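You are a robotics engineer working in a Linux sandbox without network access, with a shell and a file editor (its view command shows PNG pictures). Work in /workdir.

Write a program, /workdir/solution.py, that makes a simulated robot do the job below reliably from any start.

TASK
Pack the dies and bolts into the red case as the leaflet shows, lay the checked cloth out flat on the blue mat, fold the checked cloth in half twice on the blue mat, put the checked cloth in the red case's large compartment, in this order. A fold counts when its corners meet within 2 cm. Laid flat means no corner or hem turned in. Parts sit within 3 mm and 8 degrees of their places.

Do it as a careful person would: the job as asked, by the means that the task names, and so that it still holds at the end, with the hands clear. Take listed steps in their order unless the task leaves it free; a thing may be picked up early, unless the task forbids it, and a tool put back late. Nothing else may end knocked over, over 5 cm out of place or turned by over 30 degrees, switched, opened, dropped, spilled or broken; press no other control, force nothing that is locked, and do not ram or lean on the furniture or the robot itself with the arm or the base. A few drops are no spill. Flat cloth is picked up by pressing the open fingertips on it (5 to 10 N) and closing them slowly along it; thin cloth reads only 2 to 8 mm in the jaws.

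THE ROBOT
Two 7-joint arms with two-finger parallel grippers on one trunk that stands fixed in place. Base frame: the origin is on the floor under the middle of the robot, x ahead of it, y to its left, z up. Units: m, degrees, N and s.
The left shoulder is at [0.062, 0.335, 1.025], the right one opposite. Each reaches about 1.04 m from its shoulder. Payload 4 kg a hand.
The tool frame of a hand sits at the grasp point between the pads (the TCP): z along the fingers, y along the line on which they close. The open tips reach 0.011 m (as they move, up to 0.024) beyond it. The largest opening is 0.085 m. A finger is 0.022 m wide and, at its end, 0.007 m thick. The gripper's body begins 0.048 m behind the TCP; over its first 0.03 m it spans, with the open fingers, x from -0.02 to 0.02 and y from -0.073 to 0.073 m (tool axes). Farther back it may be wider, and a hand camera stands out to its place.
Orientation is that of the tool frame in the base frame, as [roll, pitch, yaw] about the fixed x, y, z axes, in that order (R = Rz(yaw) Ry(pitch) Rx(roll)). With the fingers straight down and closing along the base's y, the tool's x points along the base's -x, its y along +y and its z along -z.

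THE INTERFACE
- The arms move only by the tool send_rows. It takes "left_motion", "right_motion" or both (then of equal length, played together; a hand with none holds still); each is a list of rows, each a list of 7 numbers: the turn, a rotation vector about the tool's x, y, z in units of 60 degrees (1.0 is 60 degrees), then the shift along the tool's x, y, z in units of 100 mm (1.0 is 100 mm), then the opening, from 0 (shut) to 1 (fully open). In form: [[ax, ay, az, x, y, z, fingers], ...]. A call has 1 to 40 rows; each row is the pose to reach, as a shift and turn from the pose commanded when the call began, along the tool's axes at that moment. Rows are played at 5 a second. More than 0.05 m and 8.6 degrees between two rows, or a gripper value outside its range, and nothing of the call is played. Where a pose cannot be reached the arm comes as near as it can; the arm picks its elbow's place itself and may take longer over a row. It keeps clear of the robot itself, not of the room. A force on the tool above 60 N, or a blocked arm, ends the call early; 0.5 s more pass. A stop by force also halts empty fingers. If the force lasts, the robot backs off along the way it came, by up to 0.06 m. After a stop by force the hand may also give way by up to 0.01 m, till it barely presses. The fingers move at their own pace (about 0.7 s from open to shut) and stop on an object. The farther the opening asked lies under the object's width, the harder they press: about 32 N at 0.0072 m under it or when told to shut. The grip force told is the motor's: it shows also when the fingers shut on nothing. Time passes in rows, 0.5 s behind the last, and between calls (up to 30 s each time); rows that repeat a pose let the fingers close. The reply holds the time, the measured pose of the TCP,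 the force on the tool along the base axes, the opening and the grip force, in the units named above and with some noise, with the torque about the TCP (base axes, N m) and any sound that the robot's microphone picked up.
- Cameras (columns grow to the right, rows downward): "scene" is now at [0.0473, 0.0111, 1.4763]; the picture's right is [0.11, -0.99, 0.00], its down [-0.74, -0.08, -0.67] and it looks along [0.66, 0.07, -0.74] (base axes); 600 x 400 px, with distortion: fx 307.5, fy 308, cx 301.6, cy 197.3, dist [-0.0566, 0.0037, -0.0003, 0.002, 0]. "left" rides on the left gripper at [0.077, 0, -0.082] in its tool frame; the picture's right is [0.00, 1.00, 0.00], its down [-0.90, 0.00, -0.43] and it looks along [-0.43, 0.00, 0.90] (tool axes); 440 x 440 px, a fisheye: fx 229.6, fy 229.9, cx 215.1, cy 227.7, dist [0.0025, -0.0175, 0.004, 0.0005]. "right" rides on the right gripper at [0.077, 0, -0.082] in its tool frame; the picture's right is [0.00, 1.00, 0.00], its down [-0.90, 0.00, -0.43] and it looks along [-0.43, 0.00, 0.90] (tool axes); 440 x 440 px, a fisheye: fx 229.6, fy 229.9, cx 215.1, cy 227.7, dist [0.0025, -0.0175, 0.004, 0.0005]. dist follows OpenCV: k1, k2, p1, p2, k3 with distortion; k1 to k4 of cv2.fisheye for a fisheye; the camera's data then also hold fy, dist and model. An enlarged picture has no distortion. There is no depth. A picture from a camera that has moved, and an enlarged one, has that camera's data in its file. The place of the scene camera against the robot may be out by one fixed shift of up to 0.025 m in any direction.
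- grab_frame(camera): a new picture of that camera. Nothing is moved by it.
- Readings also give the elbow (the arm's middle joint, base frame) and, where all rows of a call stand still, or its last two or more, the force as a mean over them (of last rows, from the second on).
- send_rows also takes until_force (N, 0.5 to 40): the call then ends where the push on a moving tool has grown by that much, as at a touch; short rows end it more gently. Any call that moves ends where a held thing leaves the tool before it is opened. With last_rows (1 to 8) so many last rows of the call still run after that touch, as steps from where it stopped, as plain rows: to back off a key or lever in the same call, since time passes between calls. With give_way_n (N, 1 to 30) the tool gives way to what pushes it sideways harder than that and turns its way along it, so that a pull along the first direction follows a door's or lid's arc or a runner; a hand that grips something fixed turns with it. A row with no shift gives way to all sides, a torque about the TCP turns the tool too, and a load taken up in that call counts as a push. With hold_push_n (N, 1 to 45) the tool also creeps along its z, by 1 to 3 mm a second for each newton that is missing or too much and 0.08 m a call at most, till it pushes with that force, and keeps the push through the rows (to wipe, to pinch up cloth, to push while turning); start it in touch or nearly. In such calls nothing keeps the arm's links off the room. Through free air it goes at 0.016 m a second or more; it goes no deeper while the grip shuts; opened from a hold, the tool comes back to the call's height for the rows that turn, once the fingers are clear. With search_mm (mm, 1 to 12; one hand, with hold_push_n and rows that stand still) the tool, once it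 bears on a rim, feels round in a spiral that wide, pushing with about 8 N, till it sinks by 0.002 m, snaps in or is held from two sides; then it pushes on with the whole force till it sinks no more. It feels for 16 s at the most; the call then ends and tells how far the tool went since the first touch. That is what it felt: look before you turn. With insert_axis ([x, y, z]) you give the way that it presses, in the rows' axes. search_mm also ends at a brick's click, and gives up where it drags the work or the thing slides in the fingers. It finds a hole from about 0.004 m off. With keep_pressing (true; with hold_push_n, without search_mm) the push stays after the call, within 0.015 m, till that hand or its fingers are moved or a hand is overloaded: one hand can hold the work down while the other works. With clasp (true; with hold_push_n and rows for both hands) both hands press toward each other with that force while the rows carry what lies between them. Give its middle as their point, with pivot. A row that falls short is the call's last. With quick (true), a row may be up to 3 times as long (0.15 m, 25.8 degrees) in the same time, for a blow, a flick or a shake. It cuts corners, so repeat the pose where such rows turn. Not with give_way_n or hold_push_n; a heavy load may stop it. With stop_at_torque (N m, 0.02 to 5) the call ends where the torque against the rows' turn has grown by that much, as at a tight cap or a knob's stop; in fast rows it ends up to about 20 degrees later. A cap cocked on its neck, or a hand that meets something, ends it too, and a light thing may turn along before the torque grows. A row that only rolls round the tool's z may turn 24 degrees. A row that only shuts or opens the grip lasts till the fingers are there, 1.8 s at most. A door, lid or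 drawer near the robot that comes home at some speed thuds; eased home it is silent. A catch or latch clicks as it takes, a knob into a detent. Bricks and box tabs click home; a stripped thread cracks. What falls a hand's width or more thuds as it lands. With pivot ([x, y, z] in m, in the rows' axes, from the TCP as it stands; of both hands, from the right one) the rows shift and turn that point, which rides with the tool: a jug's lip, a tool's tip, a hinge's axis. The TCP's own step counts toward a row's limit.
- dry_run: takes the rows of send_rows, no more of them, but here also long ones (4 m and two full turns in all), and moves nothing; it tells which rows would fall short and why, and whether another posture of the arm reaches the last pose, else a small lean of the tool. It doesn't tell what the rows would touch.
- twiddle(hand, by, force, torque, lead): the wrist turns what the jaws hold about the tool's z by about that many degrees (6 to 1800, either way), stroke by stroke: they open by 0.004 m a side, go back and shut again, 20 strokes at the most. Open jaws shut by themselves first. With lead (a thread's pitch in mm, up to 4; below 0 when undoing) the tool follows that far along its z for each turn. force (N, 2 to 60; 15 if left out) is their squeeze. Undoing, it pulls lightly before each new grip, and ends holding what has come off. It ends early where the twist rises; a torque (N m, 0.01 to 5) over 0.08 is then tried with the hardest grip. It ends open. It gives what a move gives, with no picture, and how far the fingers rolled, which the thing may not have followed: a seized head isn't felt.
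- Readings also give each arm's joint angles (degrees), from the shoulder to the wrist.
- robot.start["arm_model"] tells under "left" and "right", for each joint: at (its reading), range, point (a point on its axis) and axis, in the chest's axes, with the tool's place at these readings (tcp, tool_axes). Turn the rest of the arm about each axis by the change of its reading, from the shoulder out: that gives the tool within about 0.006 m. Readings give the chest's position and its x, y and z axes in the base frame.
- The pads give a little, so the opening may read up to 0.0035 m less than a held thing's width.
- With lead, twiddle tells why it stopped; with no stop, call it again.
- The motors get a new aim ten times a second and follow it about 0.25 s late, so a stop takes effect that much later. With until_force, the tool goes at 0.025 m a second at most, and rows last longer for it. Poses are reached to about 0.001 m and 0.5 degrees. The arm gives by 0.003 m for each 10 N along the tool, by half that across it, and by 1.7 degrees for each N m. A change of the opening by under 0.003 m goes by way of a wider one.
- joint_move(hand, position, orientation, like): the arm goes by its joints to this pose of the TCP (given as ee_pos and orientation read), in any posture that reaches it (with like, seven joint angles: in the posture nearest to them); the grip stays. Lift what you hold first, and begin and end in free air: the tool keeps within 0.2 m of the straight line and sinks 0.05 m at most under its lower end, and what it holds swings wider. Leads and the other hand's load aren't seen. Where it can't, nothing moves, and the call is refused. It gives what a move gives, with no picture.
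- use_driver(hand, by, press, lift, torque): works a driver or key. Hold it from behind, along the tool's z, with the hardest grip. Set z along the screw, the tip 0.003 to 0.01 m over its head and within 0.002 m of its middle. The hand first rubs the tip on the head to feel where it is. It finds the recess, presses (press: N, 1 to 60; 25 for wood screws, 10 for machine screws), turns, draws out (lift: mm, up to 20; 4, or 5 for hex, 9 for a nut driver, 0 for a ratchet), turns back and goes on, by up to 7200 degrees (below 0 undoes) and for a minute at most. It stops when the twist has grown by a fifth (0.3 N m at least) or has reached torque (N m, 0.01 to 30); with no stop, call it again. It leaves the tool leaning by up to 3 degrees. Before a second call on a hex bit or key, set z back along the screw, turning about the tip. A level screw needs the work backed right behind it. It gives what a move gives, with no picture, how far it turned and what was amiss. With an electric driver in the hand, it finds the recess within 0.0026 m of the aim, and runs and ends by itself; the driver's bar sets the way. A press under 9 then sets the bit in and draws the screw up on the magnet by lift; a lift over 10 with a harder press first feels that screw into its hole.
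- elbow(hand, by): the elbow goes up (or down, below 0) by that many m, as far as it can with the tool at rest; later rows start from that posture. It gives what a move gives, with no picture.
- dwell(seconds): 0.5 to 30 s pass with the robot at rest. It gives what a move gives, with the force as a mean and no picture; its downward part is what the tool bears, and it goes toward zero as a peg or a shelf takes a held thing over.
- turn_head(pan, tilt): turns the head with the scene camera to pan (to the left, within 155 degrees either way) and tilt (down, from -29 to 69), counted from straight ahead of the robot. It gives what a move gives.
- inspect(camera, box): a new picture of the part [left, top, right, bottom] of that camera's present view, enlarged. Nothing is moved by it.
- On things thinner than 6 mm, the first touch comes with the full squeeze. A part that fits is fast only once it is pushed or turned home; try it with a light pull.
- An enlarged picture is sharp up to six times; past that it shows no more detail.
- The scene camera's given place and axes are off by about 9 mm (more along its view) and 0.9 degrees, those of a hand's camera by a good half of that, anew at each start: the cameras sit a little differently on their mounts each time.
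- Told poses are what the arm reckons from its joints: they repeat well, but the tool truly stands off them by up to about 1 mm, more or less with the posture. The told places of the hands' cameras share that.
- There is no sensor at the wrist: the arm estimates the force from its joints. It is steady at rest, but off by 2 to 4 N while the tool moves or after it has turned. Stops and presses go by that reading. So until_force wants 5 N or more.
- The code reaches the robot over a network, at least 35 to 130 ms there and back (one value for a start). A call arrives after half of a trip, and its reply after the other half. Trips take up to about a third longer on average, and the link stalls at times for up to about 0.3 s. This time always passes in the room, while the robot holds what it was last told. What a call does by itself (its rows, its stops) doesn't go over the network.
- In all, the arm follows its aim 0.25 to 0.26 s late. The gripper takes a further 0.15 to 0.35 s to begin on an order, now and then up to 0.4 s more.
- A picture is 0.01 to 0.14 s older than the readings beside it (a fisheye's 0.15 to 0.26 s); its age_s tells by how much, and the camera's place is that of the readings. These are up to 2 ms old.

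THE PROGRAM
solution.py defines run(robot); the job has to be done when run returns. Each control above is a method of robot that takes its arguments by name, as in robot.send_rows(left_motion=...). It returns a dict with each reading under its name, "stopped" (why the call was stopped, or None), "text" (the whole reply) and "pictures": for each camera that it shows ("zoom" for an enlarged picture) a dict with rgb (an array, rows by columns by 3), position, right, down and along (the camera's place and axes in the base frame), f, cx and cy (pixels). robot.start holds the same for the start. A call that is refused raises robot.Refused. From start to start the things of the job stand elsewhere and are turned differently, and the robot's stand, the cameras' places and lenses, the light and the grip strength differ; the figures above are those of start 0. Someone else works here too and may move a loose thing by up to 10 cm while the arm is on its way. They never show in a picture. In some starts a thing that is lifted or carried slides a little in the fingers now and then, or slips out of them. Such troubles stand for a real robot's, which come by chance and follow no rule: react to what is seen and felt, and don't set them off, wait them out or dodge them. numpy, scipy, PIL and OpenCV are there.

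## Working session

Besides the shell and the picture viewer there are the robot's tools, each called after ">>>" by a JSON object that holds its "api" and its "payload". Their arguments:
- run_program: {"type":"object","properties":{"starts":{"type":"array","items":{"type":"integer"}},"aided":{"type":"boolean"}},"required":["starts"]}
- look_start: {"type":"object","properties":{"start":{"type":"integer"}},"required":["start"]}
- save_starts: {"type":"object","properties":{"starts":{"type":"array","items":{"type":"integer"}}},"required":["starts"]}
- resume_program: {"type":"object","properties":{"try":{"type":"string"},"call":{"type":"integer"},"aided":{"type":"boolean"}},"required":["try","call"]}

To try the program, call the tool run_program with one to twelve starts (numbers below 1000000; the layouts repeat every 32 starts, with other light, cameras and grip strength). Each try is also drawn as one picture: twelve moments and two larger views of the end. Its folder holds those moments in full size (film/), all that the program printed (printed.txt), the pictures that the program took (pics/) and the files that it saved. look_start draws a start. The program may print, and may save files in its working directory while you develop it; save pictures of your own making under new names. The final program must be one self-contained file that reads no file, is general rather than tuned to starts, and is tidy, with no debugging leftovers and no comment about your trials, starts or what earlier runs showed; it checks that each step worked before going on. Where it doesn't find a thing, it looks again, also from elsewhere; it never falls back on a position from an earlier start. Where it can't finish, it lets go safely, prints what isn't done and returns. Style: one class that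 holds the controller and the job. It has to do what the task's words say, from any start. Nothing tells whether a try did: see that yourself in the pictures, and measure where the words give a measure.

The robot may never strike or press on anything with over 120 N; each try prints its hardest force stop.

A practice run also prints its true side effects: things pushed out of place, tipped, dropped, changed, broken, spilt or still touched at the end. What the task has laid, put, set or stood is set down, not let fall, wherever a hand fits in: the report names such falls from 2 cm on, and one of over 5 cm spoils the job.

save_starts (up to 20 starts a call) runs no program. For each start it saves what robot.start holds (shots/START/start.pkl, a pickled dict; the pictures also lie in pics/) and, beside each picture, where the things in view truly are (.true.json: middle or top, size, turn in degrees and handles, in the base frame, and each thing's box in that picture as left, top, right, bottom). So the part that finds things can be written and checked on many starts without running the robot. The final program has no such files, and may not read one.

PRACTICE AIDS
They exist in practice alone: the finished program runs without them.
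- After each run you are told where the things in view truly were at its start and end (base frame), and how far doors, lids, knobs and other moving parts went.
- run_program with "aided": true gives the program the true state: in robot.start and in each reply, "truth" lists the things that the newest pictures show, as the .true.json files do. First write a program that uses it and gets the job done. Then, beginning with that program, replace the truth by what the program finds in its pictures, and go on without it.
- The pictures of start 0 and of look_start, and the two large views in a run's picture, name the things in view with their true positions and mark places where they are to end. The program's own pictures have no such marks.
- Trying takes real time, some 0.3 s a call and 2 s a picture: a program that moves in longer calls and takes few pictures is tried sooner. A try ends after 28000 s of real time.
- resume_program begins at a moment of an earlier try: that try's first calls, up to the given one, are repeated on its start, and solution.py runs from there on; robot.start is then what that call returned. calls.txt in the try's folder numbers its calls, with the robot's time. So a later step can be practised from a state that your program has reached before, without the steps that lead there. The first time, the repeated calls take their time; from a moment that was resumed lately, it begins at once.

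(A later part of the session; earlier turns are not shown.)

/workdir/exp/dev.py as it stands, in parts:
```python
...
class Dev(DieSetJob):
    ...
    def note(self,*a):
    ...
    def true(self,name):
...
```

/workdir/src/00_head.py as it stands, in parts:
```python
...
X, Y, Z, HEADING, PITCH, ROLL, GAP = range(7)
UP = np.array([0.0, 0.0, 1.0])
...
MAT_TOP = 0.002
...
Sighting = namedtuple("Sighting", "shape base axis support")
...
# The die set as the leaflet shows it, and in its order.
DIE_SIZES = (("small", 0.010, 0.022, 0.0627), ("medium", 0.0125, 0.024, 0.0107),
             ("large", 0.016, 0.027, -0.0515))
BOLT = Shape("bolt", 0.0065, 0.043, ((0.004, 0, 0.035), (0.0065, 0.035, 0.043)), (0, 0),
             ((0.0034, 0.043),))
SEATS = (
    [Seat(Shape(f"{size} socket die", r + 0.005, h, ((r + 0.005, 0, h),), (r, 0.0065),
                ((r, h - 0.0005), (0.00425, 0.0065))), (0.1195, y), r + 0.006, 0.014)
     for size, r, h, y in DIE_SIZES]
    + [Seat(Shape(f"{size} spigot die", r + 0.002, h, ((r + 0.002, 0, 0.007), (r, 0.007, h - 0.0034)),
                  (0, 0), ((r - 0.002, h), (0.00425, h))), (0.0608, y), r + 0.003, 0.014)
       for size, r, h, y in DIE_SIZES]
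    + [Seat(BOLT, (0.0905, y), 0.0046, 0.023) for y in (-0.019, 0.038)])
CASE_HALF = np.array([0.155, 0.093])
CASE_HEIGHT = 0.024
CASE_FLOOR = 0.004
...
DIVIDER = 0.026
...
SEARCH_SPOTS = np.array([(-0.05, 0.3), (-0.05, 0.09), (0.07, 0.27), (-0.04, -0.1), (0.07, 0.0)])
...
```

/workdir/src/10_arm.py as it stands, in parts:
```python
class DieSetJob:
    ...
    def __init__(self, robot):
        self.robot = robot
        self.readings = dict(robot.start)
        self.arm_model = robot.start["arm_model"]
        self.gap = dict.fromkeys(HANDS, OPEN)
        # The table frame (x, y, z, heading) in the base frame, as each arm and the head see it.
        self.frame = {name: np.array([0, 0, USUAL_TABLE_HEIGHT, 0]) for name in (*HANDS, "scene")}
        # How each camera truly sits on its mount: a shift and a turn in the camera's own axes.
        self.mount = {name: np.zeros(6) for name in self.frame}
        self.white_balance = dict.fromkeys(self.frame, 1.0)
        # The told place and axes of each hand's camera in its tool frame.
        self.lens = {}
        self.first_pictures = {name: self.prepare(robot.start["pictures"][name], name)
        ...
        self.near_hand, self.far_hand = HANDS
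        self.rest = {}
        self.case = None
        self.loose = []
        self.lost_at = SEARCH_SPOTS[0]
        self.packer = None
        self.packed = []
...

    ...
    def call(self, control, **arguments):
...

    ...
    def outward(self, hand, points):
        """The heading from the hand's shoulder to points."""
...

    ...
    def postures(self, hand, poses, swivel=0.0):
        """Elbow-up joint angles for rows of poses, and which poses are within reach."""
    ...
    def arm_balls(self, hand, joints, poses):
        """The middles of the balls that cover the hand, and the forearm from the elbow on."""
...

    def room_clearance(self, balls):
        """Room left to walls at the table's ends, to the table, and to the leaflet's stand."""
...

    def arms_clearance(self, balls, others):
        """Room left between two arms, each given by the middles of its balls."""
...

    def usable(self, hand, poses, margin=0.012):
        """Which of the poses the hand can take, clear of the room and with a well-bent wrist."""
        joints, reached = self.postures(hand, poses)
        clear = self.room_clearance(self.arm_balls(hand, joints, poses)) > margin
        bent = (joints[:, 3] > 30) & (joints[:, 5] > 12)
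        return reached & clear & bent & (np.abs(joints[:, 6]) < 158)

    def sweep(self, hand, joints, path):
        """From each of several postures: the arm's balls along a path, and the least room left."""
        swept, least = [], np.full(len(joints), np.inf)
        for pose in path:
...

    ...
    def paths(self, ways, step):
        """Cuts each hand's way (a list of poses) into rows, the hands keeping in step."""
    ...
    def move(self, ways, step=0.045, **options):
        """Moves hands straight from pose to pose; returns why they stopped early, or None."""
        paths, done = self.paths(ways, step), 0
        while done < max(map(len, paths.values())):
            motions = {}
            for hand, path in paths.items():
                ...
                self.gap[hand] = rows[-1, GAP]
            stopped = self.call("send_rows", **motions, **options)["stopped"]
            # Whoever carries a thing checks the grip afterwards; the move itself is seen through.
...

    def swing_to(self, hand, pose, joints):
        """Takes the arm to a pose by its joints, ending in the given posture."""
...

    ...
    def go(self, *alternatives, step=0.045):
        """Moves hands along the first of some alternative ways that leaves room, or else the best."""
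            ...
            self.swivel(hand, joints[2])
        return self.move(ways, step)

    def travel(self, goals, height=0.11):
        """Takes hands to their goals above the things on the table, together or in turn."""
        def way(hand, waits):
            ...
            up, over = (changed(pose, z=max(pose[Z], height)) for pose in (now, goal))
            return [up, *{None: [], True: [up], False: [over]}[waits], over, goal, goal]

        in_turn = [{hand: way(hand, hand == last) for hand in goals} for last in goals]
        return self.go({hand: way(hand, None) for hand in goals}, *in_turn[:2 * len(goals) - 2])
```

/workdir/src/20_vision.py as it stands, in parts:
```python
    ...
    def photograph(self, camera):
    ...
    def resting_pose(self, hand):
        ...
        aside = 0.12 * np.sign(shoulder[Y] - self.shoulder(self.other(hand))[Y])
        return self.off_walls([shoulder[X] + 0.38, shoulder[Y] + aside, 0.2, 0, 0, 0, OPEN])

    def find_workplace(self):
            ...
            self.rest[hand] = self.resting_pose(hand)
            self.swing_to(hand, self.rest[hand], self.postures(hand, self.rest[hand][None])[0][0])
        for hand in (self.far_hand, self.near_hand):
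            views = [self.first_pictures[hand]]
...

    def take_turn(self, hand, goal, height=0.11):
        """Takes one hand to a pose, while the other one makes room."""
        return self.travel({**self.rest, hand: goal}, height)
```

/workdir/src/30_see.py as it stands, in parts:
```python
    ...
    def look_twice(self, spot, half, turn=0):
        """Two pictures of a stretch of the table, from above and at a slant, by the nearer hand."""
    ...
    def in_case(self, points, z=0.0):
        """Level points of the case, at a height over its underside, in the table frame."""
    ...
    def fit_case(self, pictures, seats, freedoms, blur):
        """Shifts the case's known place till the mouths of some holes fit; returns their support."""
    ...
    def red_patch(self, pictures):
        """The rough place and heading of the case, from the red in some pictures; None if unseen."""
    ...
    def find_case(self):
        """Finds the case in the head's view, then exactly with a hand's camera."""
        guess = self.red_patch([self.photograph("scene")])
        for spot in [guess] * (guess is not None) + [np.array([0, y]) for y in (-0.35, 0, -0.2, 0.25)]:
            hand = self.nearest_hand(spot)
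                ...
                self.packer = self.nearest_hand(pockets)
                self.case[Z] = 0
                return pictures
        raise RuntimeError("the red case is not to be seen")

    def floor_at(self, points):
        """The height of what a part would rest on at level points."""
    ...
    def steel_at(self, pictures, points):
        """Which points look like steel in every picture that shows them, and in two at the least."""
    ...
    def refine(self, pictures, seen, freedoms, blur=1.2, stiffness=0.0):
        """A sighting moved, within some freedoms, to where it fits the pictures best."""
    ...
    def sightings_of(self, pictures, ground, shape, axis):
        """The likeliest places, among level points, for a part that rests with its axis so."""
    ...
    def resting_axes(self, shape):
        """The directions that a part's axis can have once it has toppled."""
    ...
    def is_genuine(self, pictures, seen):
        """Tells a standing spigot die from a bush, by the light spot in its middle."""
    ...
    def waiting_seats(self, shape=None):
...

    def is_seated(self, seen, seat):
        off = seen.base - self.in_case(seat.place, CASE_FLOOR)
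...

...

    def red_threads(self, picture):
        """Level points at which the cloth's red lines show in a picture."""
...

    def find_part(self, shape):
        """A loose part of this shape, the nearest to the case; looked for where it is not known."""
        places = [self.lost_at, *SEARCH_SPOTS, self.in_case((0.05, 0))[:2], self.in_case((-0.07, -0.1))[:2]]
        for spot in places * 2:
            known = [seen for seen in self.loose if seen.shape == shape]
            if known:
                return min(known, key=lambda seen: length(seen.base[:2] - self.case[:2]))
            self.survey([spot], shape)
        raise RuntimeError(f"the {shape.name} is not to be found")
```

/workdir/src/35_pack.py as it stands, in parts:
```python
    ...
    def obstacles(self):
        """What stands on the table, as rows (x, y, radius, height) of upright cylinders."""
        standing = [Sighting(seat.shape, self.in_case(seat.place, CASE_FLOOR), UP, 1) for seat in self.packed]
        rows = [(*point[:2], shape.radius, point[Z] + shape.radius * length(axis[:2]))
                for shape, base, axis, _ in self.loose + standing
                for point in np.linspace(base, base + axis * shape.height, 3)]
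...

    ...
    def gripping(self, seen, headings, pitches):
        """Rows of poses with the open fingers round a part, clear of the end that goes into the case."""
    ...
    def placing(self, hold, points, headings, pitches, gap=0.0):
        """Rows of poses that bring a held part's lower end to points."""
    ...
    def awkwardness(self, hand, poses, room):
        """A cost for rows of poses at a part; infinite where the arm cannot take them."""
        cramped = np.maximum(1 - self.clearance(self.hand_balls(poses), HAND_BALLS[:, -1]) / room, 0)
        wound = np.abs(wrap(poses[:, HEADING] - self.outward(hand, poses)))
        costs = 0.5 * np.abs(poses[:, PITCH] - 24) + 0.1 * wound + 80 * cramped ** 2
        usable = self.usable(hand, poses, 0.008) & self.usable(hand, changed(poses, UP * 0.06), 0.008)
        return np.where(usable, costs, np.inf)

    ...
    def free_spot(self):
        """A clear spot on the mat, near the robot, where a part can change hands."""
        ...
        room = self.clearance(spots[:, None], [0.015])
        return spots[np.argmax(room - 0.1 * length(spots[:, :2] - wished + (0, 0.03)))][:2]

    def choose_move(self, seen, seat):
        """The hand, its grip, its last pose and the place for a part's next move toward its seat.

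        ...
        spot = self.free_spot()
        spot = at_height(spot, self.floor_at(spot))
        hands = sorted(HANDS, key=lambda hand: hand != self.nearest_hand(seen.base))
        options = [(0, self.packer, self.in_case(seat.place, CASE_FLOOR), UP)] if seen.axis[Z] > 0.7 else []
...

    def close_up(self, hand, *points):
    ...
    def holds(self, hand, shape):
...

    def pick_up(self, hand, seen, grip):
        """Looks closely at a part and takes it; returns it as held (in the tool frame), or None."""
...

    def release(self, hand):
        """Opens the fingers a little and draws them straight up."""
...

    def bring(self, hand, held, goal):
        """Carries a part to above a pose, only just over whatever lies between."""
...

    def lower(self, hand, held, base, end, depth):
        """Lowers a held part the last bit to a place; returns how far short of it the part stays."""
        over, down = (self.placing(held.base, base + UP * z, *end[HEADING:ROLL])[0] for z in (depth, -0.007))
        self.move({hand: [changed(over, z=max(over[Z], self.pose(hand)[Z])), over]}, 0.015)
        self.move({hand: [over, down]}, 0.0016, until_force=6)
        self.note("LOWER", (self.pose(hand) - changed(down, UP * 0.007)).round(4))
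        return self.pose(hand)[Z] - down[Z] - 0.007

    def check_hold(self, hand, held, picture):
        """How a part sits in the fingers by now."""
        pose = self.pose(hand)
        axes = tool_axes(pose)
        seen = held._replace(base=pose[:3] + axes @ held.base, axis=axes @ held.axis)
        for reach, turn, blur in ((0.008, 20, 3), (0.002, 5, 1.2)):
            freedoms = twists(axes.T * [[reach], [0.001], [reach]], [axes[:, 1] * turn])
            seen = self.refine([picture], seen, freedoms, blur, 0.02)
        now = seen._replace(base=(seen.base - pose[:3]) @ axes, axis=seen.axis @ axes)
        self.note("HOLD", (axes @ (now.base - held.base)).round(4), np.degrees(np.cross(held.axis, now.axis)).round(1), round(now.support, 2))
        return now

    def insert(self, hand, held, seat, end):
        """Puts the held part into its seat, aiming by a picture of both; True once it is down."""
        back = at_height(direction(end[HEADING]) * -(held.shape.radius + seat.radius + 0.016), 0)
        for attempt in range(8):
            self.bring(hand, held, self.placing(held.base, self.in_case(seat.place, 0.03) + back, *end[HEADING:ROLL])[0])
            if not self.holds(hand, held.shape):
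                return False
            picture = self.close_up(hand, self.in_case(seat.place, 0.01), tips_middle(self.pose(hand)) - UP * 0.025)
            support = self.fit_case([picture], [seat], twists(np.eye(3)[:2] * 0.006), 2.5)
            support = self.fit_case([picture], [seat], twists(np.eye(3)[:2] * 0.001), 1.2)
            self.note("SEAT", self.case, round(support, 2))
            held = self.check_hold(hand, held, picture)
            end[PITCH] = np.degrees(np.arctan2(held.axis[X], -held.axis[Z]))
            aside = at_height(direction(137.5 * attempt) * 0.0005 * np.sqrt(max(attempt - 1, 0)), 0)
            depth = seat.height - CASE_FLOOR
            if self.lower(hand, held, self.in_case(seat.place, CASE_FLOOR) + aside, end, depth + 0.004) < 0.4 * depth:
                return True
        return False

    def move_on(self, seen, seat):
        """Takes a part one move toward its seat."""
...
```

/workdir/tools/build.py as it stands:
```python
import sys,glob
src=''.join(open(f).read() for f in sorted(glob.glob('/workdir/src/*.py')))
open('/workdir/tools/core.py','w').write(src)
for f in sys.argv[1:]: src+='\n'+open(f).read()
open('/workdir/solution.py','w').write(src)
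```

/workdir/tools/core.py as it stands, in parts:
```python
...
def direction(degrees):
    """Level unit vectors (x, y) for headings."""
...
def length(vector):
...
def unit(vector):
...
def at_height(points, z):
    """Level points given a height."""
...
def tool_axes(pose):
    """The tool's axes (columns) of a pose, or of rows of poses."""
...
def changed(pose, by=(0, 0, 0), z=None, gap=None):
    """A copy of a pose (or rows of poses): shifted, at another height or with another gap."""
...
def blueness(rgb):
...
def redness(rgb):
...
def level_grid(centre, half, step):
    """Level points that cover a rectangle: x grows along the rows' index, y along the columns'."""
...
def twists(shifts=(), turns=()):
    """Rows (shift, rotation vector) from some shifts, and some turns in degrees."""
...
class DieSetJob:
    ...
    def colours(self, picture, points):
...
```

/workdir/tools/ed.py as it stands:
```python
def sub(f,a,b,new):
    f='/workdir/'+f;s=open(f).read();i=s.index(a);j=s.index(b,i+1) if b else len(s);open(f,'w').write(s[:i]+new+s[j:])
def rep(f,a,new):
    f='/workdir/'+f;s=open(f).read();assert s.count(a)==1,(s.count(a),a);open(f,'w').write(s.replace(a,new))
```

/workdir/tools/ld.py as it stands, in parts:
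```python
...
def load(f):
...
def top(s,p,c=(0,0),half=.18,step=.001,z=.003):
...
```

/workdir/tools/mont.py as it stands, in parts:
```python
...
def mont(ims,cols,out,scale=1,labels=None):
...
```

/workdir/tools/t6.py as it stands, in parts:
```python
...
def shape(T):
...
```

```bash
cd /workdir && grep -h "left the tool" runs/*/log.txt | sed -E 's/.*(stopped|ended)/\1/' | cut -c1-220 | sort | uniq -c | sort -rn | head -4; grep -h "out of reach" runs/029*/log.txt | sed -E 's/.*\{/{/' | cut -c1-300 | head -3; grep -h "stopped" runs/029*/log.txt | sed -E 's/.*stopped/stopped/' | cut -c1-200 | head -2; cat tools/t1.py | head -20; ls runs | tr '\n' ' '
```

```text
      5 stopped in row 3 (left hand)': 'the held thing left the tool; the commanded pose is now the measured one'}
      1 stopped in row 8 (right hand)': 'the held thing left the tool; the commanded pose is now the measured one'}
      1 stopped in row 3 (right hand)': 'the held thing left the tool; the commanded pose is now the measured one'}
      1 stopped in row 2 (right hand)': 'the held thing left the tool; the commanded pose is now the measured one'}
{'right hand out of reach, approached as far as the arm can': 'row 3 (row 3: the arm would meet the other arm; short by 0.012 m and 0.0 degrees)'}
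{'right hand out of reach, approached as far as the arm can': 'row 1 (row 1: the arm would meet the other arm; short by 0.004 m and 0.0 degrees)'}
{'right hand out of reach, approached as far as the arm can': 'row 1 (row 1: the arm would meet the other arm; short by 0.023 m and 0.0 degrees)'}
stopped in row 9 (right hand)': "the force on the tool changed by as much as was asked; the commanded pose now lies on the row's line, as far along as the tool got"}
stopped in row 2 (right hand)': 'the held thing left the tool; the commanded pose is now the measured one'}
from fake import *
def ready(n):
    f=Fake(n);j=DieSetJob(f)
    def cal(h,v): j.frame[h]=f.true.copy()
    j.calibrate=cal;j.find_table_ends=lambda p:0;j.table_ends=[-np.inf,.435];j.note=print;j.peek=lambda:0
    j.find_workplace();return f,j
if __name__=='__main__':
    f,j=ready(0);t=time.time()
    def rep(): print('room %.3f arms %.3f t %.0f swings %d short %d cpu %.1f'%(f.worst,f.worst2,f.t,f.swings,f.short,time.time()-t))
    h='left'
    for c,turn,sl in(((-.05,.31),0,10),((-.05,.1),0,10),((-.05,.31),45,35),((.14,.28),0,10)):
        c=np.array(c);j.take_turn(h,j.viewpoint(h,c,.15,.3,turn,sl));print(j.pose(h));rep()
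    j.pinch({h:j.pinch_choices(h,np.array([.06,.3,0]),0)[0][0]});j.trail(h,-135);rep()
    j.travel({h: j.viewpoint(h, np.zeros(2), 0.17, 0.36), 'right': j.rest['right']});print(j.pose(h));rep()
    cost,poses,pair=j.plan_pair([Tip(np.array([.13,.13]),-135,90,1),Tip(np.array([-.13,-.13]),45,90,1)],90);print(cost,poses)
    j.pinch(poses);rep();j.lay_out(pair,90);rep()
003_start0 004_start0 005_start10 005_start19 005_start25 006_start0 006_start12 006_start13 006_start19 006_start2 006_start4 006_start7 006_start9 007_start7 008_start7 009_start7 010_start7 011_start7 012_start7 013_start7 014_start7 015_start0 015_start1 015_start11 015_start13 015_start15 015_start17 015_start3 015_start4 015_start6 015_start8 016_start11 017_start3 018_start11 019_start11 020_start11 021_start11 022_start11 023_start11 024_start11 025_start11 026_start11 027_start11 028_start0 028_start3 029_start0 029_start3 
```

```bash
cd /workdir && cat > /tmp/e.py <<'EOF'
import sys; sys.path.insert(0,'tools')
from ed import *
rep('src/00_head.py','(0.0608, y)','(0.0604, y)')
rep('src/00_head.py','0.022, 0.0627)','0.022, 0.0628)')
rep('src/00_head.py','-0.0515))','-0.0517))')
A='src/10_arm.py'
rep(A,'''        self.rest = {}
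''','''        self.rest = {}
        self.resting_arm = {}
''')
rep(A,'''        self.lost_at = SEARCH_SPOTS[0]
''','''        self.mirages = []
        self.lost_at = SEARCH_SPOTS[0]
        self.setbacks = 0
''')
sub(A,'    def usable(','    def sweep(','''    def usable(self, hand, poses, margin=0.012):
        """Which of the poses the hand can take with a well-bent arm, clear of the room and of
        the other arm's resting place."""
        joints, reached = self.postures(hand, poses)
        balls = self.arm_balls(hand, joints, poses)
        apart = self.arms_clearance(balls, self.resting_arm[self.other(hand)]) > 0.02
        bent = (joints[:, 3] > 30) & (joints[:, 5] > 12) & (np.abs(joints[:, 6]) < 158)
        return reached & bent & apart & (self.room_clearance(balls) > margin)

''')
sub(A,'            stopped = self.call("send_rows"','    def swing_to(','''            reply = self.call("send_rows", **motions, **options)
            emptied = re.search(r"row (\\d+) \\((\\w+).*left the tool", reply["stopped"] or "")
            short = re.search(r"row (\\d+):[^)]*short by ([\\d.]+) m", reply["text"])
            # Whoever carries a thing checks the grip afterwards, and a corner cut on the way does
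            # no harm: such moves are seen through.
            if emptied:
                self.lost_at = self.pose(emptied[2])[:2]
                done += max(int(emptied[1]) - 1, 0)
            elif reply["stopped"]:
                return reply["stopped"]
            elif short and (float(short[2]) > 0.015 or done + int(short[1]) == count):
                return short[0]
            else:
                done += int(short[1]) if short else 40
        return None

''')
rep(A,'''        while done < max(map(len, paths.values())):
''','''        count = max(map(len, paths.values()))
        while done < count:
''')
rep(A,'''        return self.move(ways, step)
''','''        if stopped := self.move(ways, step):
            raise RuntimeError(f"an arm is held up ({stopped})")
''')
rep(A,'over, goal, goal]','over, goal, goal, goal]')
rep(A,'        return self.go({hand: way(hand, None)','        self.go({hand: way(hand, None)')
V='src/20_vision.py'
rep(V,'shoulder[X] + 0.38','shoulder[X] + 0.32')
rep(V,'''            self.swing_to(hand, self.rest[hand], self.postures(hand, self.rest[hand][None])[0][0])
''','''            joints = self.postures(hand, self.rest[hand][None])[0]
            self.resting_arm[hand] = self.arm_balls(hand, joints, self.rest[hand][None])
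            self.swing_to(hand, self.rest[hand], joints[0])
''')
rep(V,'        return self.travel({**self.rest','        self.travel({**self.rest')
S='src/30_see.py'
rep(S,'''        guess = self.red_patch([self.photograph("scene")])
''','''        guess = self.red_patch([self.photograph("scene")]) if self.case is None else self.case
''')
sub(S,'    def is_seated(','    def red_threads(','''    def is_seated(self, seat, pictures):
        """Whether the pictures show a part right down in its place."""
        base = self.in_case(seat.place, CASE_FLOOR)
        seen = self.refine(pictures, Sighting(seat.shape, base, UP, 0), twists(np.diag([0.002, 0.002, 0.006])), 1.2, 0.03)
        self.note("SEATED", seat.shape.name, seen.base - base, round(seen.support, 2))
        return seen.support > 0.3 and seen.base[Z] - base[Z] < 0.004

    def check_case(self):
        """Finds the case anew, and which parts sit in it."""
        pictures = self.find_case()
        self.packed = [seat for seat in SEATS if self.is_seated(seat, pictures)]

    def merit(self, seen):
        """How far a sighting is to be trusted.  A small shape fits by chance more easily."""
        let_down = sum(other.shape == seen.shape and length(other.base - seen.base) < 0.015
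                       for other in self.mirages)
        return seen.support + 12 * (seen.shape.radius - BOLT.radius) - 0.1 * (let_down + (seen.axis[Z] < 0.9))

    def add_parts(self, pictures, ground, kinds):
        """Adds missing parts of some kinds (shape, axis), as seen on a stretch of ground, to the
        loose ones: the best sightings that do not rule each other out."""
        def middle(seen):
            return (seen.base + seen.axis * seen.shape.height / 2)[:2]

        def missing(shape):
            return sum(seen.shape == shape for seen in self.loose) < len(self.waiting_seats(shape))

        found = [seen for shape, axis in kinds if missing(shape)
                 for seen in self.sightings_of(pictures, ground, shape, axis)]
        for seen in sorted(found, key=self.merit, reverse=True):
            free = all(length(middle(seen) - middle(other)) > 0.9 * (seen.shape.radius + other.shape.radius)
                       for other in self.loose + self.packed_parts())
            likely = min(seen.support, self.merit(seen)) > 0.33 and self.is_genuine(pictures, seen)
            if likely and free and missing(seen.shape):
                self.loose.append(seen)

    def packed_parts(self):
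        return [Sighting(seat.shape, self.in_case(seat.place, CASE_FLOOR), UP, 1) for seat in self.packed]

    def survey(self, spots, wanted=None):
        """Looks over the table round some spots for the parts, and for what else lies in the way.

        A wanted shape that is not seen standing is also looked for toppled."""
        half = np.array([0.17, 0.15])
        turn = self.chance.uniform(-40, 40) if self.setbacks else 0
        pictures = [picture for spot in spots for picture in self.look_twice(spot, half, turn)]
        ground = np.vstack([level_grid(np.round(spot, 2), half, 0.002).reshape(-1, 2) for spot in spots])
        ground = np.unique(ground.round(3), axis=0)
        self.add_parts(pictures, ground, [(shape, UP) for shape in SHAPES])
        if wanted and all(seen.shape != wanted for seen in self.loose):
            self.add_parts(pictures, ground, [(wanted, axis) for axis in self.resting_axes(wanted)])
        self.note("SURVEY", *[f"{s.shape.name} {s.base.round(3)} {s.axis.round(1) if s.axis[Z] < .9 else ''} {s.support:.2f};" for s in self.loose])
        return pictures, ground

    def map_table(self):
        """Finds the parts, the heap of cloth, and whatever else of steel stands among them."""
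        pictures, ground = self.survey(SEARCH_SPOTS[:2])
        steel = ground[self.steel_at(pictures, at_height(ground, 0.018))][::3]
        for seen in self.loose:
            steel = steel[length(steel - seen.base[:2]) > seen.shape.radius + 0.012]
        self.fixtures = steel
        self.heap = np.vstack([self.red_threads(picture) for picture in pictures[::2]])

''')
sub(S,'    def find_part(',None,'''    def find_part(self, shape):
        """A loose part of this shape, the nearest to the case; looked for where it is not known."""
        for spot in [self.lost_at, *SEARCH_SPOTS, *self.in_case([(0.05, 0), (-0.07, -0.1)])[:, :2], None]:
            known = [seen for seen in self.loose if seen.shape == shape]
            if known:
                return min(known, key=lambda seen: length(seen.base[:2] - self.case[:2]))
            if spot is not None:
                self.survey([spot], shape)
        raise RuntimeError(f"the {shape.name} is not to be found")
''')
rep('src/00_head.py','CASE_HALF = np','SHAPES = list(dict.fromkeys(seat.shape for seat in SEATS))\nCASE_HALF = np')
P='src/35_pack.py'
rep(P,'''        standing = [Sighting(seat.shape, self.in_case(seat.place, CASE_FLOOR), UP, 1) for seat in self.packed]
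''','')
rep(P,'self.loose + standing','self.loose + self.packed_parts()')
rep(P,'''80 * cramped ** 2
''','''80 * cramped ** 2
        costs += self.chance.uniform(0, min(10 * self.setbacks, 40), len(poses))
''')
rep(P,'''infinite where the arm cannot take them."""''','''infinite where the arm cannot take them.

        After setbacks chance has a say, so that the same try is not made over and over."""''')
sub(P,'    def pick_up(','    def release(','''    def identify(self, picture, seen):
        """What a close picture shows near an earlier sighting: that part, another one, or None."""
        def refined(guess):
            turns = [UP * 15] if abs(guess.axis[Z]) < 0.95 else []
            guess = self.refine([picture], guess, twists(np.eye(3)[:2] * 0.012, turns), 3)
            return self.refine([picture], guess, twists(np.eye(3)[:2] * 0.003, turns))

        found = [refined(seen)]
        if found[0].support < 0.48 or seen.axis[Z] < -0.9:
            base = at_height(seen.base, self.floor_at(seen.base[:2]))
            found += [refined(Sighting(shape, base, UP, 0)) for shape in SHAPES if self.waiting_seats(shape)]
        best = max(found, key=lambda guess: guess.support)
        self.note("CLOSE", best.shape.name, best.base, best.axis, [round(float(f.support), 2) for f in found])
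        return best if best.support > 0.38 else None

    def pick_up(self, hand, seen, grip):
        """Looks closely at a part and takes it; returns it as held (in the tool frame), or None."""
        self.take_turn(hand, changed(grip, UP * (0.03 if seen.shape == BOLT else 0.05), gap=0.06), 0.1)
        found = self.identify(self.close_up(hand, seen.base), seen)
        if found is None or found.shape != seen.shape or found.axis @ seen.axis < 0.7:
            self.mirages.append(seen)
            self.correct(seen, found)
            return None
        grip = self.gripping(found, *grip[HEADING:ROLL, None])[0]
        self.move({hand: [changed(grip, z=self.pose(hand)[Z])] * 2 + [changed(grip, UP * 0.022)]}, 0.02)
        if not self.move({hand: [grip]}, 0.005, until_force=12):
            self.move({hand: [changed(grip, gap=gap) for gap in (2 * found.shape.radius, 0)]})
            if self.holds(hand, found.shape):
                pose = self.pose(hand)
                return found._replace(base=(found.base - pose[:3]) @ tool_axes(pose) * (1, 0, 1),
                                      axis=unit(found.axis @ tool_axes(pose) * (1, 0, 1)))
        self.release(hand)
        return None

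    def correct(self, seen, found):
        """Notes what was found in a sighting's stead; two like parts will have been mixed up."""
        if found is not None:
            twins = [index for index, other in enumerate(self.loose) if other.shape == found.shape]
            if len(twins) >= len(self.waiting_seats(found.shape)):
                index = min(twins, key=lambda index: self.loose[index].support)
                self.loose[index] = self.loose[index]._replace(shape=seen.shape)
            self.loose.append(found._replace(support=1))

''')
sub(P,'    def lower(',None,'''    def lower(self, hand, held, base, end, depth):
        """Lowers a held part the last bit to a place; returns the height at which the hand should end."""
        over, down = (self.placing(held.base, base + UP * z, *end[HEADING:ROLL])[0] for z in (depth, -0.007))
        self.move({hand: [changed(over, z=max(over[Z], self.pose(hand)[Z])), over]}, 0.015)
        self.move({hand: [over, over, down]}, 0.0016, until_force=6)
        self.note("LOWER", (self.pose(hand) - changed(down, UP * 0.007))[:3].round(4))
        return down[Z] + 0.007

    def feel_in(self, hand):
        """Lets a part that bears on a hole's rim feel its way in."""
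        pose = self.pose(hand)
        self.move({hand: [pose] * 2}, hold_push_n=6, search_mm=3, insert_axis=(-UP @ tool_axes(pose)).tolist())
        self.note("FELT", (self.pose(hand) - pose)[:3].round(4))

    def check_hold(self, hand, held):
        """How a part sits in the fingers by now."""
        pose = self.pose(hand)
        axes = tool_axes(pose)
        seen = held._replace(base=pose[:3] + axes @ held.base, axis=axes @ held.axis)
        picture = self.close_up(hand, seen.base - UP * 0.005, seen.base + UP * 0.01)
        for reach, turn, blur in ((0.008, 20, 3), (0.002, 5, 1.2)):
            freedoms = twists(axes.T * [[reach], [0.001], [reach]], [axes[:, 1] * turn])
            seen = self.refine([picture], seen, freedoms, blur, 0.04)
        now = seen._replace(base=(seen.base - pose[:3]) @ axes, axis=seen.axis @ axes)
        self.note("HOLD", (now.base - held.base).round(4), np.degrees(np.cross(held.axis, now.axis)).round(1), round(now.support, 2))
        return now

    def insert(self, hand, held, seat, end):
        """Puts the held part into its seat, aiming by pictures of both; True once it is down.

        The part is looked at over the plain compartment, and the seat from close behind it."""
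        depth = seat.height - CASE_FLOOR
        back = at_height(direction(end[HEADING]) * -(held.shape.radius + seat.radius + 0.016), 0)
        for _ in range(3):
            plain = self.in_case((DIVIDER - 0.03, seat.place[Y] / 2), 0.03)
            self.bring(hand, held, self.placing(held.base, plain, *end[HEADING:ROLL])[0])
            if not self.holds(hand, held.shape):
                break
            held = self.check_hold(hand, held)
            end[PITCH] = np.degrees(np.arctan2(held.axis[X], -held.axis[Z]))
            self.bring(hand, held, self.placing(held.base, self.in_case(seat.place, 0.03) + back, *end[HEADING:ROLL])[0])
            picture = self.close_up(hand, self.in_case(seat.place, 0.01))
            for reach, blur in ((0.006, 2.5), (0.001, 1.2)):
                support = self.fit_case([picture], [seat], twists(np.eye(3)[:2] * reach), blur)
            self.note("SEAT", self.case, round(support, 2))
            if support < 0.3 or not self.holds(hand, held.shape):
                break
            home = self.lower(hand, held, self.in_case(seat.place, CASE_FLOOR), end, depth + 0.004)
            if 0.5 * depth < self.pose(hand)[Z] - home < depth + 0.004:
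                self.feel_in(hand)
            if self.pose(hand)[Z] - home < 0.5 * depth:
                return True
        return False

    def set_down(self, hand, held, base, end):
        """Sets a held part down on the mat."""
        if self.holds(hand, held.shape):
            self.bring(hand, held, self.placing(held.base, base, *end[HEADING:ROLL])[0])
        if self.holds(hand, held.shape):
            self.lower(hand, held, base, end, 0.012)
            self.loose.append(held._replace(base=base, axis=tool_axes(end) @ held.axis))
        self.release(hand)

    def move_on(self, seen, seat):
        """Takes a part one move toward its seat."""
        self.loose = [other for other in self.loose if other is not seen]
        if seen.axis[Z] > 0.7 and seen.base[Z] < self.floor_at(seen.base[:2]) + 0.003:
            seen = seen._replace(base=at_height(seen.base, self.floor_at(seen.base[:2])))
        self.lost_at = seen.base[:2]
        hand, grip, end, base, final = self.choose_move(seen, seat)
        held = self.pick_up(hand, seen, grip)
        if held is None:
            return
        self.lost_at = base[:2]
        if not final:
            self.set_down(hand, held, base, end)
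            return
        if self.insert(hand, held, seat, end):
            self.release(hand)
            self.move({hand: [changed(self.pose(hand), gap=0.06)]})
            if self.is_seated(seat, [self.close_up(hand, self.in_case(seat.place))]):
                self.packed.append(seat)
                self.setbacks = -1
                return
        else:
            spot = self.free_spot()
            end[HEADING] = self.outward(hand, spot)
            self.set_down(hand, held, spot, end)
        self.check_case()

    def pack_parts(self):
        """Packs the parts in the leaflet's order."""
        self.check_case()
        self.map_table()
        while self.waiting_seats():
            seat = self.waiting_seats()[0]
            self.move_on(self.find_part(seat.shape), seat)
            self.setbacks += 1
            if self.setbacks > 8:
                raise RuntimeError(f"the {seat.shape.name} does not go into its place")
''')
rep(P,'''wished + (0, 0.03)))][:2]
''','''wished + (0, 0.03)))] + UP * MAT_TOP
''')
rep(P,'''        spot = at_height(spot, self.floor_at(spot))
''','')
EOF
python3 /tmp/e.py && python3 tools/build.py && cd tools && cat > t10.py <<'EOF'
from ld import *
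for r,idx in (('029_start3',None),('029_start0',None)):
    fs=sorted(glob.glob(f'/workdir/runs/{r}/p*.pkl'))
    print([f[-7:-4] for f in fs[:14]])
    s,a=load(fs[8]); s,b=load(fs[9]); s2,_=load(fs[10]); s.case=s2.case; s.chance=np.random.default_rng(0)
    for seat in SEATS: s.is_seated(seat,[a,b])
EOF
python3 t10.py
```

```text
['004', '006', '008', '010', '012', '014', '015', '017', '019', '021', '031', '033', '035', '037']
SEATED small socket die [ 0.0007 -0.0013 -0.0055] 0.32
SEATED medium socket die [-0.002 -0.002 -0.006] 0.38
SEATED large socket die [-0.002   0.0003 -0.006 ] 0.33
SEATED small spigot die [-0.0004 -0.0017 -0.0021] 0.5
SEATED medium spigot die [-0.0007 -0.002  -0.0004] 0.47
SEATED large spigot die [-0.0005 -0.0019 -0.0012] 0.42
SEATED bolt [-0.002 -0.    -0.006] 0.31
SEATED bolt [-0.0001 -0.002  -0.0047] 0.15
['005', '007', '009', '011', '013', '015', '016', '018', '020', '022', '033', '035', '037', '039']
SEATED small socket die [ 0.    -0.002 -0.006] 0.23
SEATED medium socket die [-0.002  -0.002  -0.0049] 0.33
SEATED large socket die [-0.002   0.0002 -0.006 ] 0.31
SEATED small spigot die [-0.0005 -0.0018 -0.0054] 0.34
SEATED medium spigot die [ 0.0001 -0.0007 -0.006 ] 0.35
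SEATED large spigot die [-0.0008 -0.002  -0.0044] 0.4
SEATED bolt [-0.002  -0.0004 -0.006 ] 0.25
SEATED bolt [-0.001 -0.002 -0.006] 0.11
```

```bash
cd /workdir/tools && grep -n "inspect" ../runs/029_start3/log.txt | sed -E 's/ .*box/ box/' | tr '\n' ' ' | cut -c1-1800; python3 v.py 3 420 029_3:19,21,121,129
```

```text
19:[19 box': [128, 75, 300, 245]} 21:[21 box': [119, 71, 322, 264]} 37:[31 box': [64, 20, 366, 308]} 39:[33 box': [66, 41, 366, 324]} 41:[35 box': [64, 16, 366, 314]} 43:[37 box': [70, 40, 355, 327]} 47:[39 box': [147, 202, 285, 337]} 54:[45 box': [126, 122, 301, 355]} 62:[50 box': [144, 202, 284, 338]} 67:[52 box': [159, 223, 274, 338]} 74:[58 box': [125, 128, 306, 361]} 82:[63 box': [144, 211, 286, 351]} 87:[65 box': [153, 208, 278, 330]} 94:[71 box': [134, 105, 300, 349]} 102:[76 box': [149, 210, 281, 338]} 107:[78 box': [158, 211, 276, 326]} 111:[80 box': [95, 36, 340, 297]} 113:[82 box': [115, 47, 335, 292]} 117:[84 box': [146, 201, 287, 338]} 124:[90 box': [126, 132, 301, 354]} 132:[95 box': [143, 203, 282, 338]} 137:[97 box': [157, 211, 277, 327]} 144:[103 box': [124, 120, 304, 356]} 152:[108 box': [143, 202, 286, 340]} 157:[110 box': [143, 200, 287, 340]} 164:[116 box': [136, 119, 300, 349]} 172:[121 box': [152, 208, 281, 333]} 177:[123 box': [147, 200, 285, 335]} 184:[129 box': [123, 160, 305, 357]} 192:[134 box': [124, 172, 305, 357]} 200:[139 box': [124, 173, 305, 358]} 208:[144 box': [123, 171, 305, 357]} 216:[149 box': [124, 172, 305, 358]} 224:[154 box': [124, 171, 305, 358]} 232:[159 box': [123, 167, 305, 355]} 240:[164 box': [123, 163, 305, 353]} 256:[175 box': [146, 202, 282, 335]} 263:[181 box': [123, 155, 305, 357]} 271:[186 box': [151, 203, 278, 328]} 275:[188 box': [78, 22, 349, 303]} 277:[190 box': [41, 31, 336, 325]} 281:[192 box':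 [146, 205, 269, 307]} 285:[194 box': [78, 22, 353, 306]} 288:[197 box': [88, 30, 363, 312]} 291:[199 box': [67, 16, 367, 313]} 293:[201 box': [98, 57, 337, 321]} 296:[203 box': [74, 20, 359, 311]} 298:[205 box': [70, 40, 355, 327]} 301:[207 box': [64, 26, 359, 305]} 303:[209 box': [76, 54, 322, 278]} 306:[211 box': [78,
```

View /workdir/view/a.png

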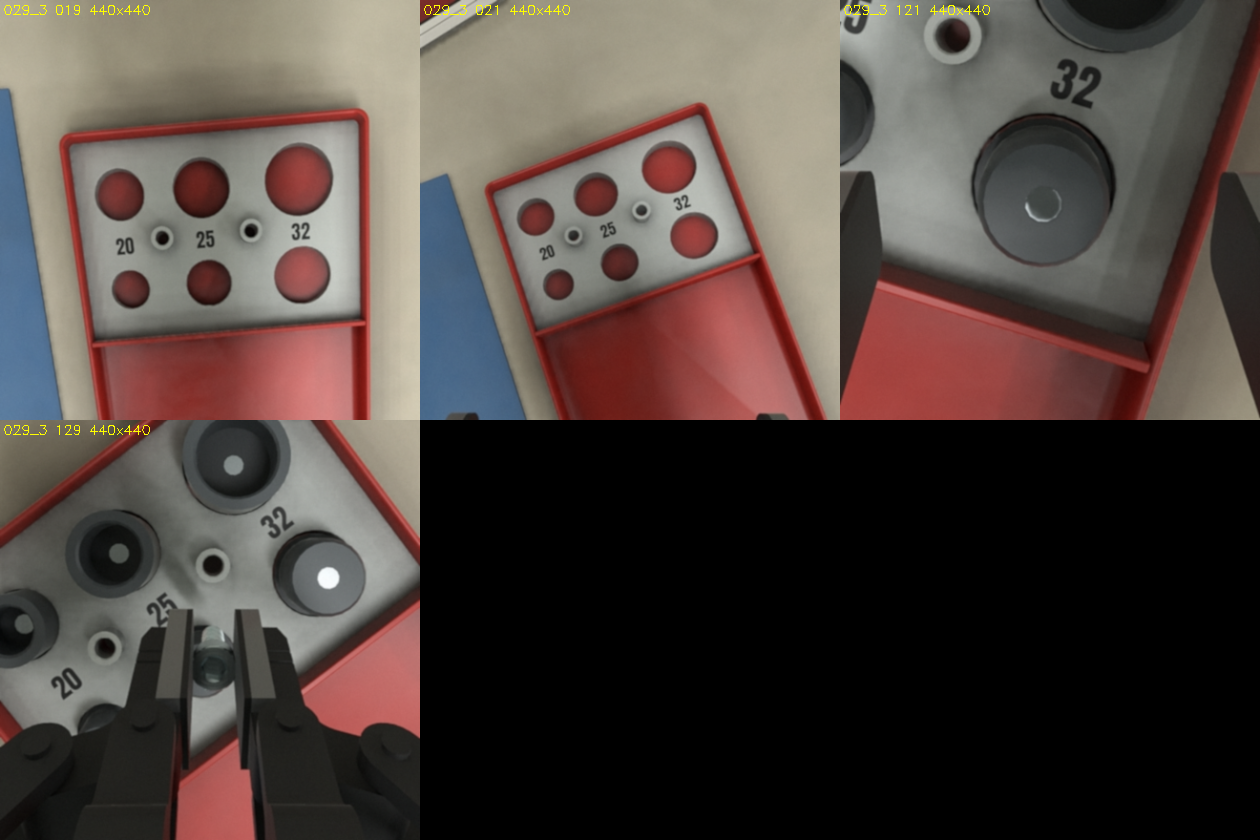

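```bash
cd /workdir && cat > /tmp/e.py <<'EOF'
import sys; sys.path.insert(0,'tools')
from ed import *
S='src/30_see.py'
sub(S,'    def is_seated(','    def check_case(','''    def is_seated(self, seat, pictures):
        """Whether the pictures show a part right down in its place.  An empty pocket shows red."""
        mouth = self.in_case(level_grid(seat.place, 0.6 * seat.radius, 0.001), seat.height)
        if np.mean([redness(self.colours(picture, mouth)) > 0.15 for picture in pictures]) > 0.4:
            return False
        seen = Sighting(seat.shape, self.in_case(seat.place, CASE_FLOOR + 0.002), UP, 0)
        seen = self.refine(pictures, seen, twists(np.diag([0.0015, 0.0015, 0.005])), 1.2, 0.02)
        self.note("SEATED", seat.shape.name, seen.base - self.in_case(seat.place, CASE_FLOOR), round(seen.support, 2))
        return seen.support > 0.3 and seen.base[Z] < CASE_FLOOR + 0.005

''')
EOF
python3 /tmp/e.py && python3 tools/build.py && cd tools && python3 t10.py; grep -n "SEATED" ../runs/029*/log.txt | tail -3 | cut -c1-120; cat t4.py | head -30
```

```text
['004', '006', '008', '010', '012', '014', '015', '017', '019', '021', '031', '033', '035', '037']
SEATED bolt [-0.0015 -0.0001 -0.003 ] 0.17
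SEATED bolt [-0.0002 -0.0015 -0.003 ] 0.12
['005', '007', '009', '011', '013', '015', '016', '018', '020', '022', '033', '035', '037', '039']
SEATED bolt [-0.      0.0007  0.0064] 0.19
SEATED bolt [ 0.0003 -0.0015 -0.0016] 0.04
../runs/029_start3/log.txt:153:[108 228s 448r] SEATED [-0.0002 -0.0006 -0.0002] 0.57
../runs/029_start3/log.txt:173:[121 254s 486r] SEATED [-0.0009 -0.     -0.0007] 0.55
../runs/029_start3/log.txt:272:[186 364s 716r] SEATED [ 0.0005  0.0005 -0.0032] 0.53
from ld import *
DieSetJob.is_corner=lambda *a:False
for r,i,sz in (('018',11,(1,1)),('018',16,(1,1)),('018',21,(1,1)),('016',20,(1,1)),('016',38,(1,1)),('020',10,(.5,1)),('019',11,(.5,1)),('016',47,(.5,1)),('017',50,(.5,1)),('027',15,(.5,.5)),('020',24,(.5,.5)),('021',17,(.5,.5)),('023',12,(.5,.5)),('013',8,(.5,.5))):
    s,p=load(glob.glob(f'/workdir/runs/{r}*/p{i:03d}.pkl')[0]); c=s.cloth_in(p); print(r,i,round(s.flaw(c,np.multiply(sz,CLOTH_SIDE))*1000,1),round(c.area/CLOTH_SIDE**2,3))
```

```bash
cd /workdir && cat > /tmp/e.py <<'EOF'
import sys; sys.path.insert(0,'tools')
from ed import *
S='src/30_see.py'
rep(S,'''                self.case[Z] = 0
''','')
rep(S,'''if self.is_seated(seat, pictures)]
''','''if self.is_seated(seat, pictures)]
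        self.case[Z] = 0
''')
rep(S,'0.0015, 0.005]','0.0015, 0.006]')
rep(S,'seen.base[Z] < CASE_FLOOR + 0.005','seen.base[Z] - self.case[Z] < CASE_FLOOR + 0.005')
EOF
python3 /tmp/e.py && python3 tools/build.py && cd tools && cat > t11.py <<'EOF'
from ld import *
ims=[]
for r,idx in (('029_start3',(31,33)),('029_start0',(33,35))):
  for i in idx:
    s,p=load(f'/workdir/runs/{r}/p{i:03d}.pkl')
    im=top(s,p,(.05,.27),.2,.001,.01)
    for q in s.red_threads(p): cv2.circle(im,(int((.47-q[1])*1000),int((.25-q[0])*1000)),1,(0,255,0),-1)
    ims.append(im)
  print([ (s.tt(t['centre']),t['size']) for t in s.true('checked cloth')])
for r,i in (('018_start11',11),('015_start3',None),('015_start17',None),('015_start0',None)):
    fs=sorted(glob.glob(f'/workdir/runs/{r}/p*.pkl')); s,p=load(f'/workdir/runs/{r}/p{i:03d}.pkl' if i else [f for f in fs if load(f)[0].cam!='scene'][8]); ims.append(top(s,p,(0,0),.2))
mont(ims,4,'/workdir/view/a.png',.85)
EOF
python3 t11.py
```

```text
Traceback (most recent call last):
  File "/workdir/tools/t11.py", line 9, in <module>
    print([ (s.tt(t['centre']),t['size']) for t in s.true('checked cloth')])
                               ~^^^^^^^^
KeyError: 'size'
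```

View /workdir/view/a.png

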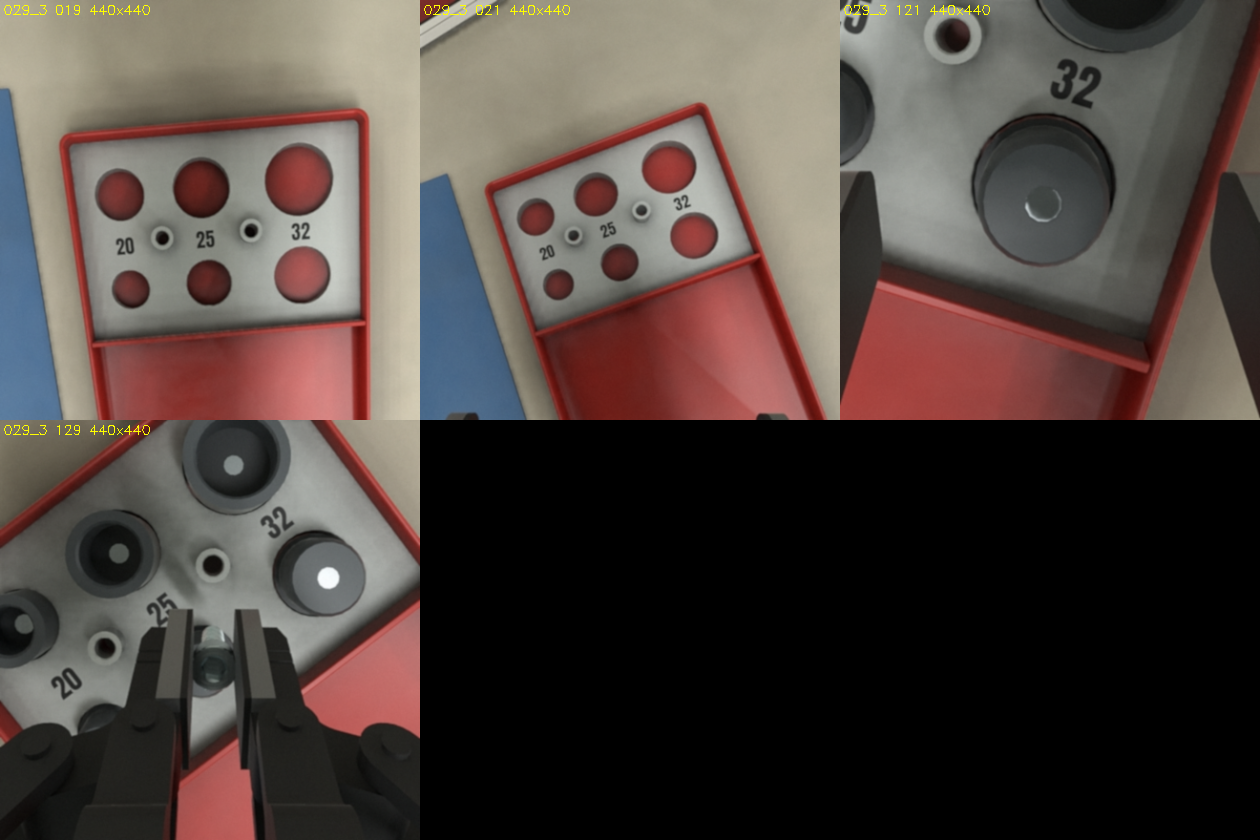

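```bash
cd /workdir/tools && sed -i "s/,t\['size'\]//" t11.py && python3 t11.py
```

```text
[array([0.1624, 0.2261, 0.0183])]
[array([0.1525, 0.2854, 0.0155])]Traceback (most recent call last):
  File "/workdir/tools/t11.py", line 11, in <module>
    fs=sorted(glob.glob(f'/workdir/runs/{r}/p*.pkl')); s,p=load(f'/workdir/runs/{r}/p{i:03d}.pkl' if i else [f for f in fs if load(f)[0].cam!='scene'][8]); ims.append(top(s,p,(0,0),.2))
                                                                                                            ~~~~~~~~~~~~~~~~~~~~~~~~~~~~~~~~~~~~~~~~~~^^^
IndexError: list index out of range
```

```bash
cd /workdir/tools && sed -i "s/\[8\]); ims/[-1]); ims/" t11.py && python3 t11.py; for d in ../runs/01[4-9]*; do echo -n "$d:$(grep -c CLOTH $d/log.txt) "; done
```

```text
[array([0.1624, 0.2261, 0.0183])]
[array([0.1525, 0.2854, 0.0155])]
../runs/014_start7:0 ../runs/015_start0:2 ../runs/015_start1:0 ../runs/015_start11:8 ../runs/015_start13:8 ../runs/015_start15:8 ../runs/015_start17:8 ../runs/015_start3:8 ../runs/015_start4:8 ../runs/015_start6:8 ../runs/015_start8:8 ../runs/016_start11:7 ../runs/017_start3:7 ../runs/018_start11:4 ../runs/019_start11:3 
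```

View /workdir/view/a.png

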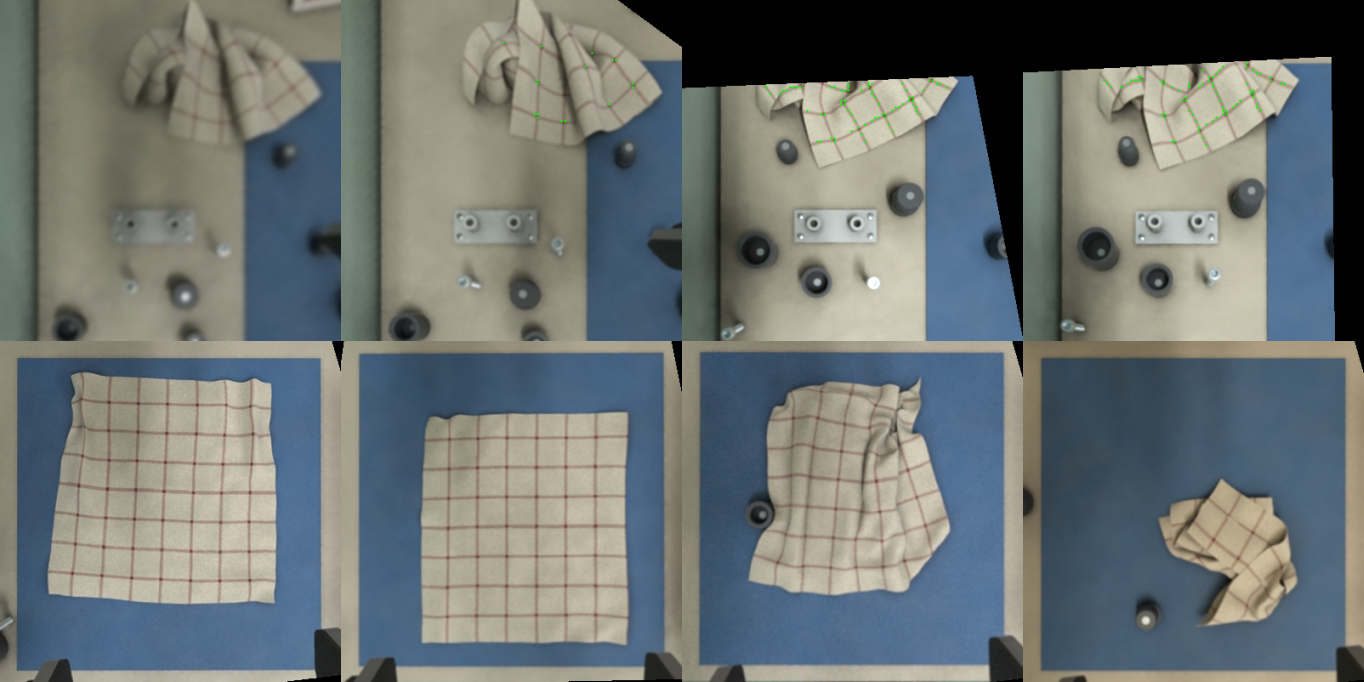

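```bash
cd /workdir/tools && cat > t11.py <<'EOF'
from ld import *
ims=[];im2=[]
for r,idx in (('029_start3',(31,33)),('029_start0',(33,35))):
  for i in idx:
    s,p=load(f'/workdir/runs/{r}/p{i:03d}.pkl')
    rgb=s.colours(p,at_height(level_grid((.08,.27),.2,.001),.01))
    red=cv2.GaussianBlur(np.nan_to_num(redness(rgb)),(0,0),1.2); tab=(blueness(rgb)<-.035)
    m=np.median(red[tab]); print(m,np.median(abs(red[tab]-m)))
    ims.append(cv2.applyColorMap(np.clip((red-m)/.06*200+50,0,255).astype(np.uint8)[::-1,::-1],cv2.COLORMAP_JET))
mont(ims,4,'/workdir/view/a.png',.85)
EOF
python3 t11.py
```

```text
0.010188023345155254 0.0025304793591374598
0.010969475246432091 0.0019180054461811653
0.009755335554038602 0.0016918774504714115
0.009876464859369515 0.0020264252671168426
```

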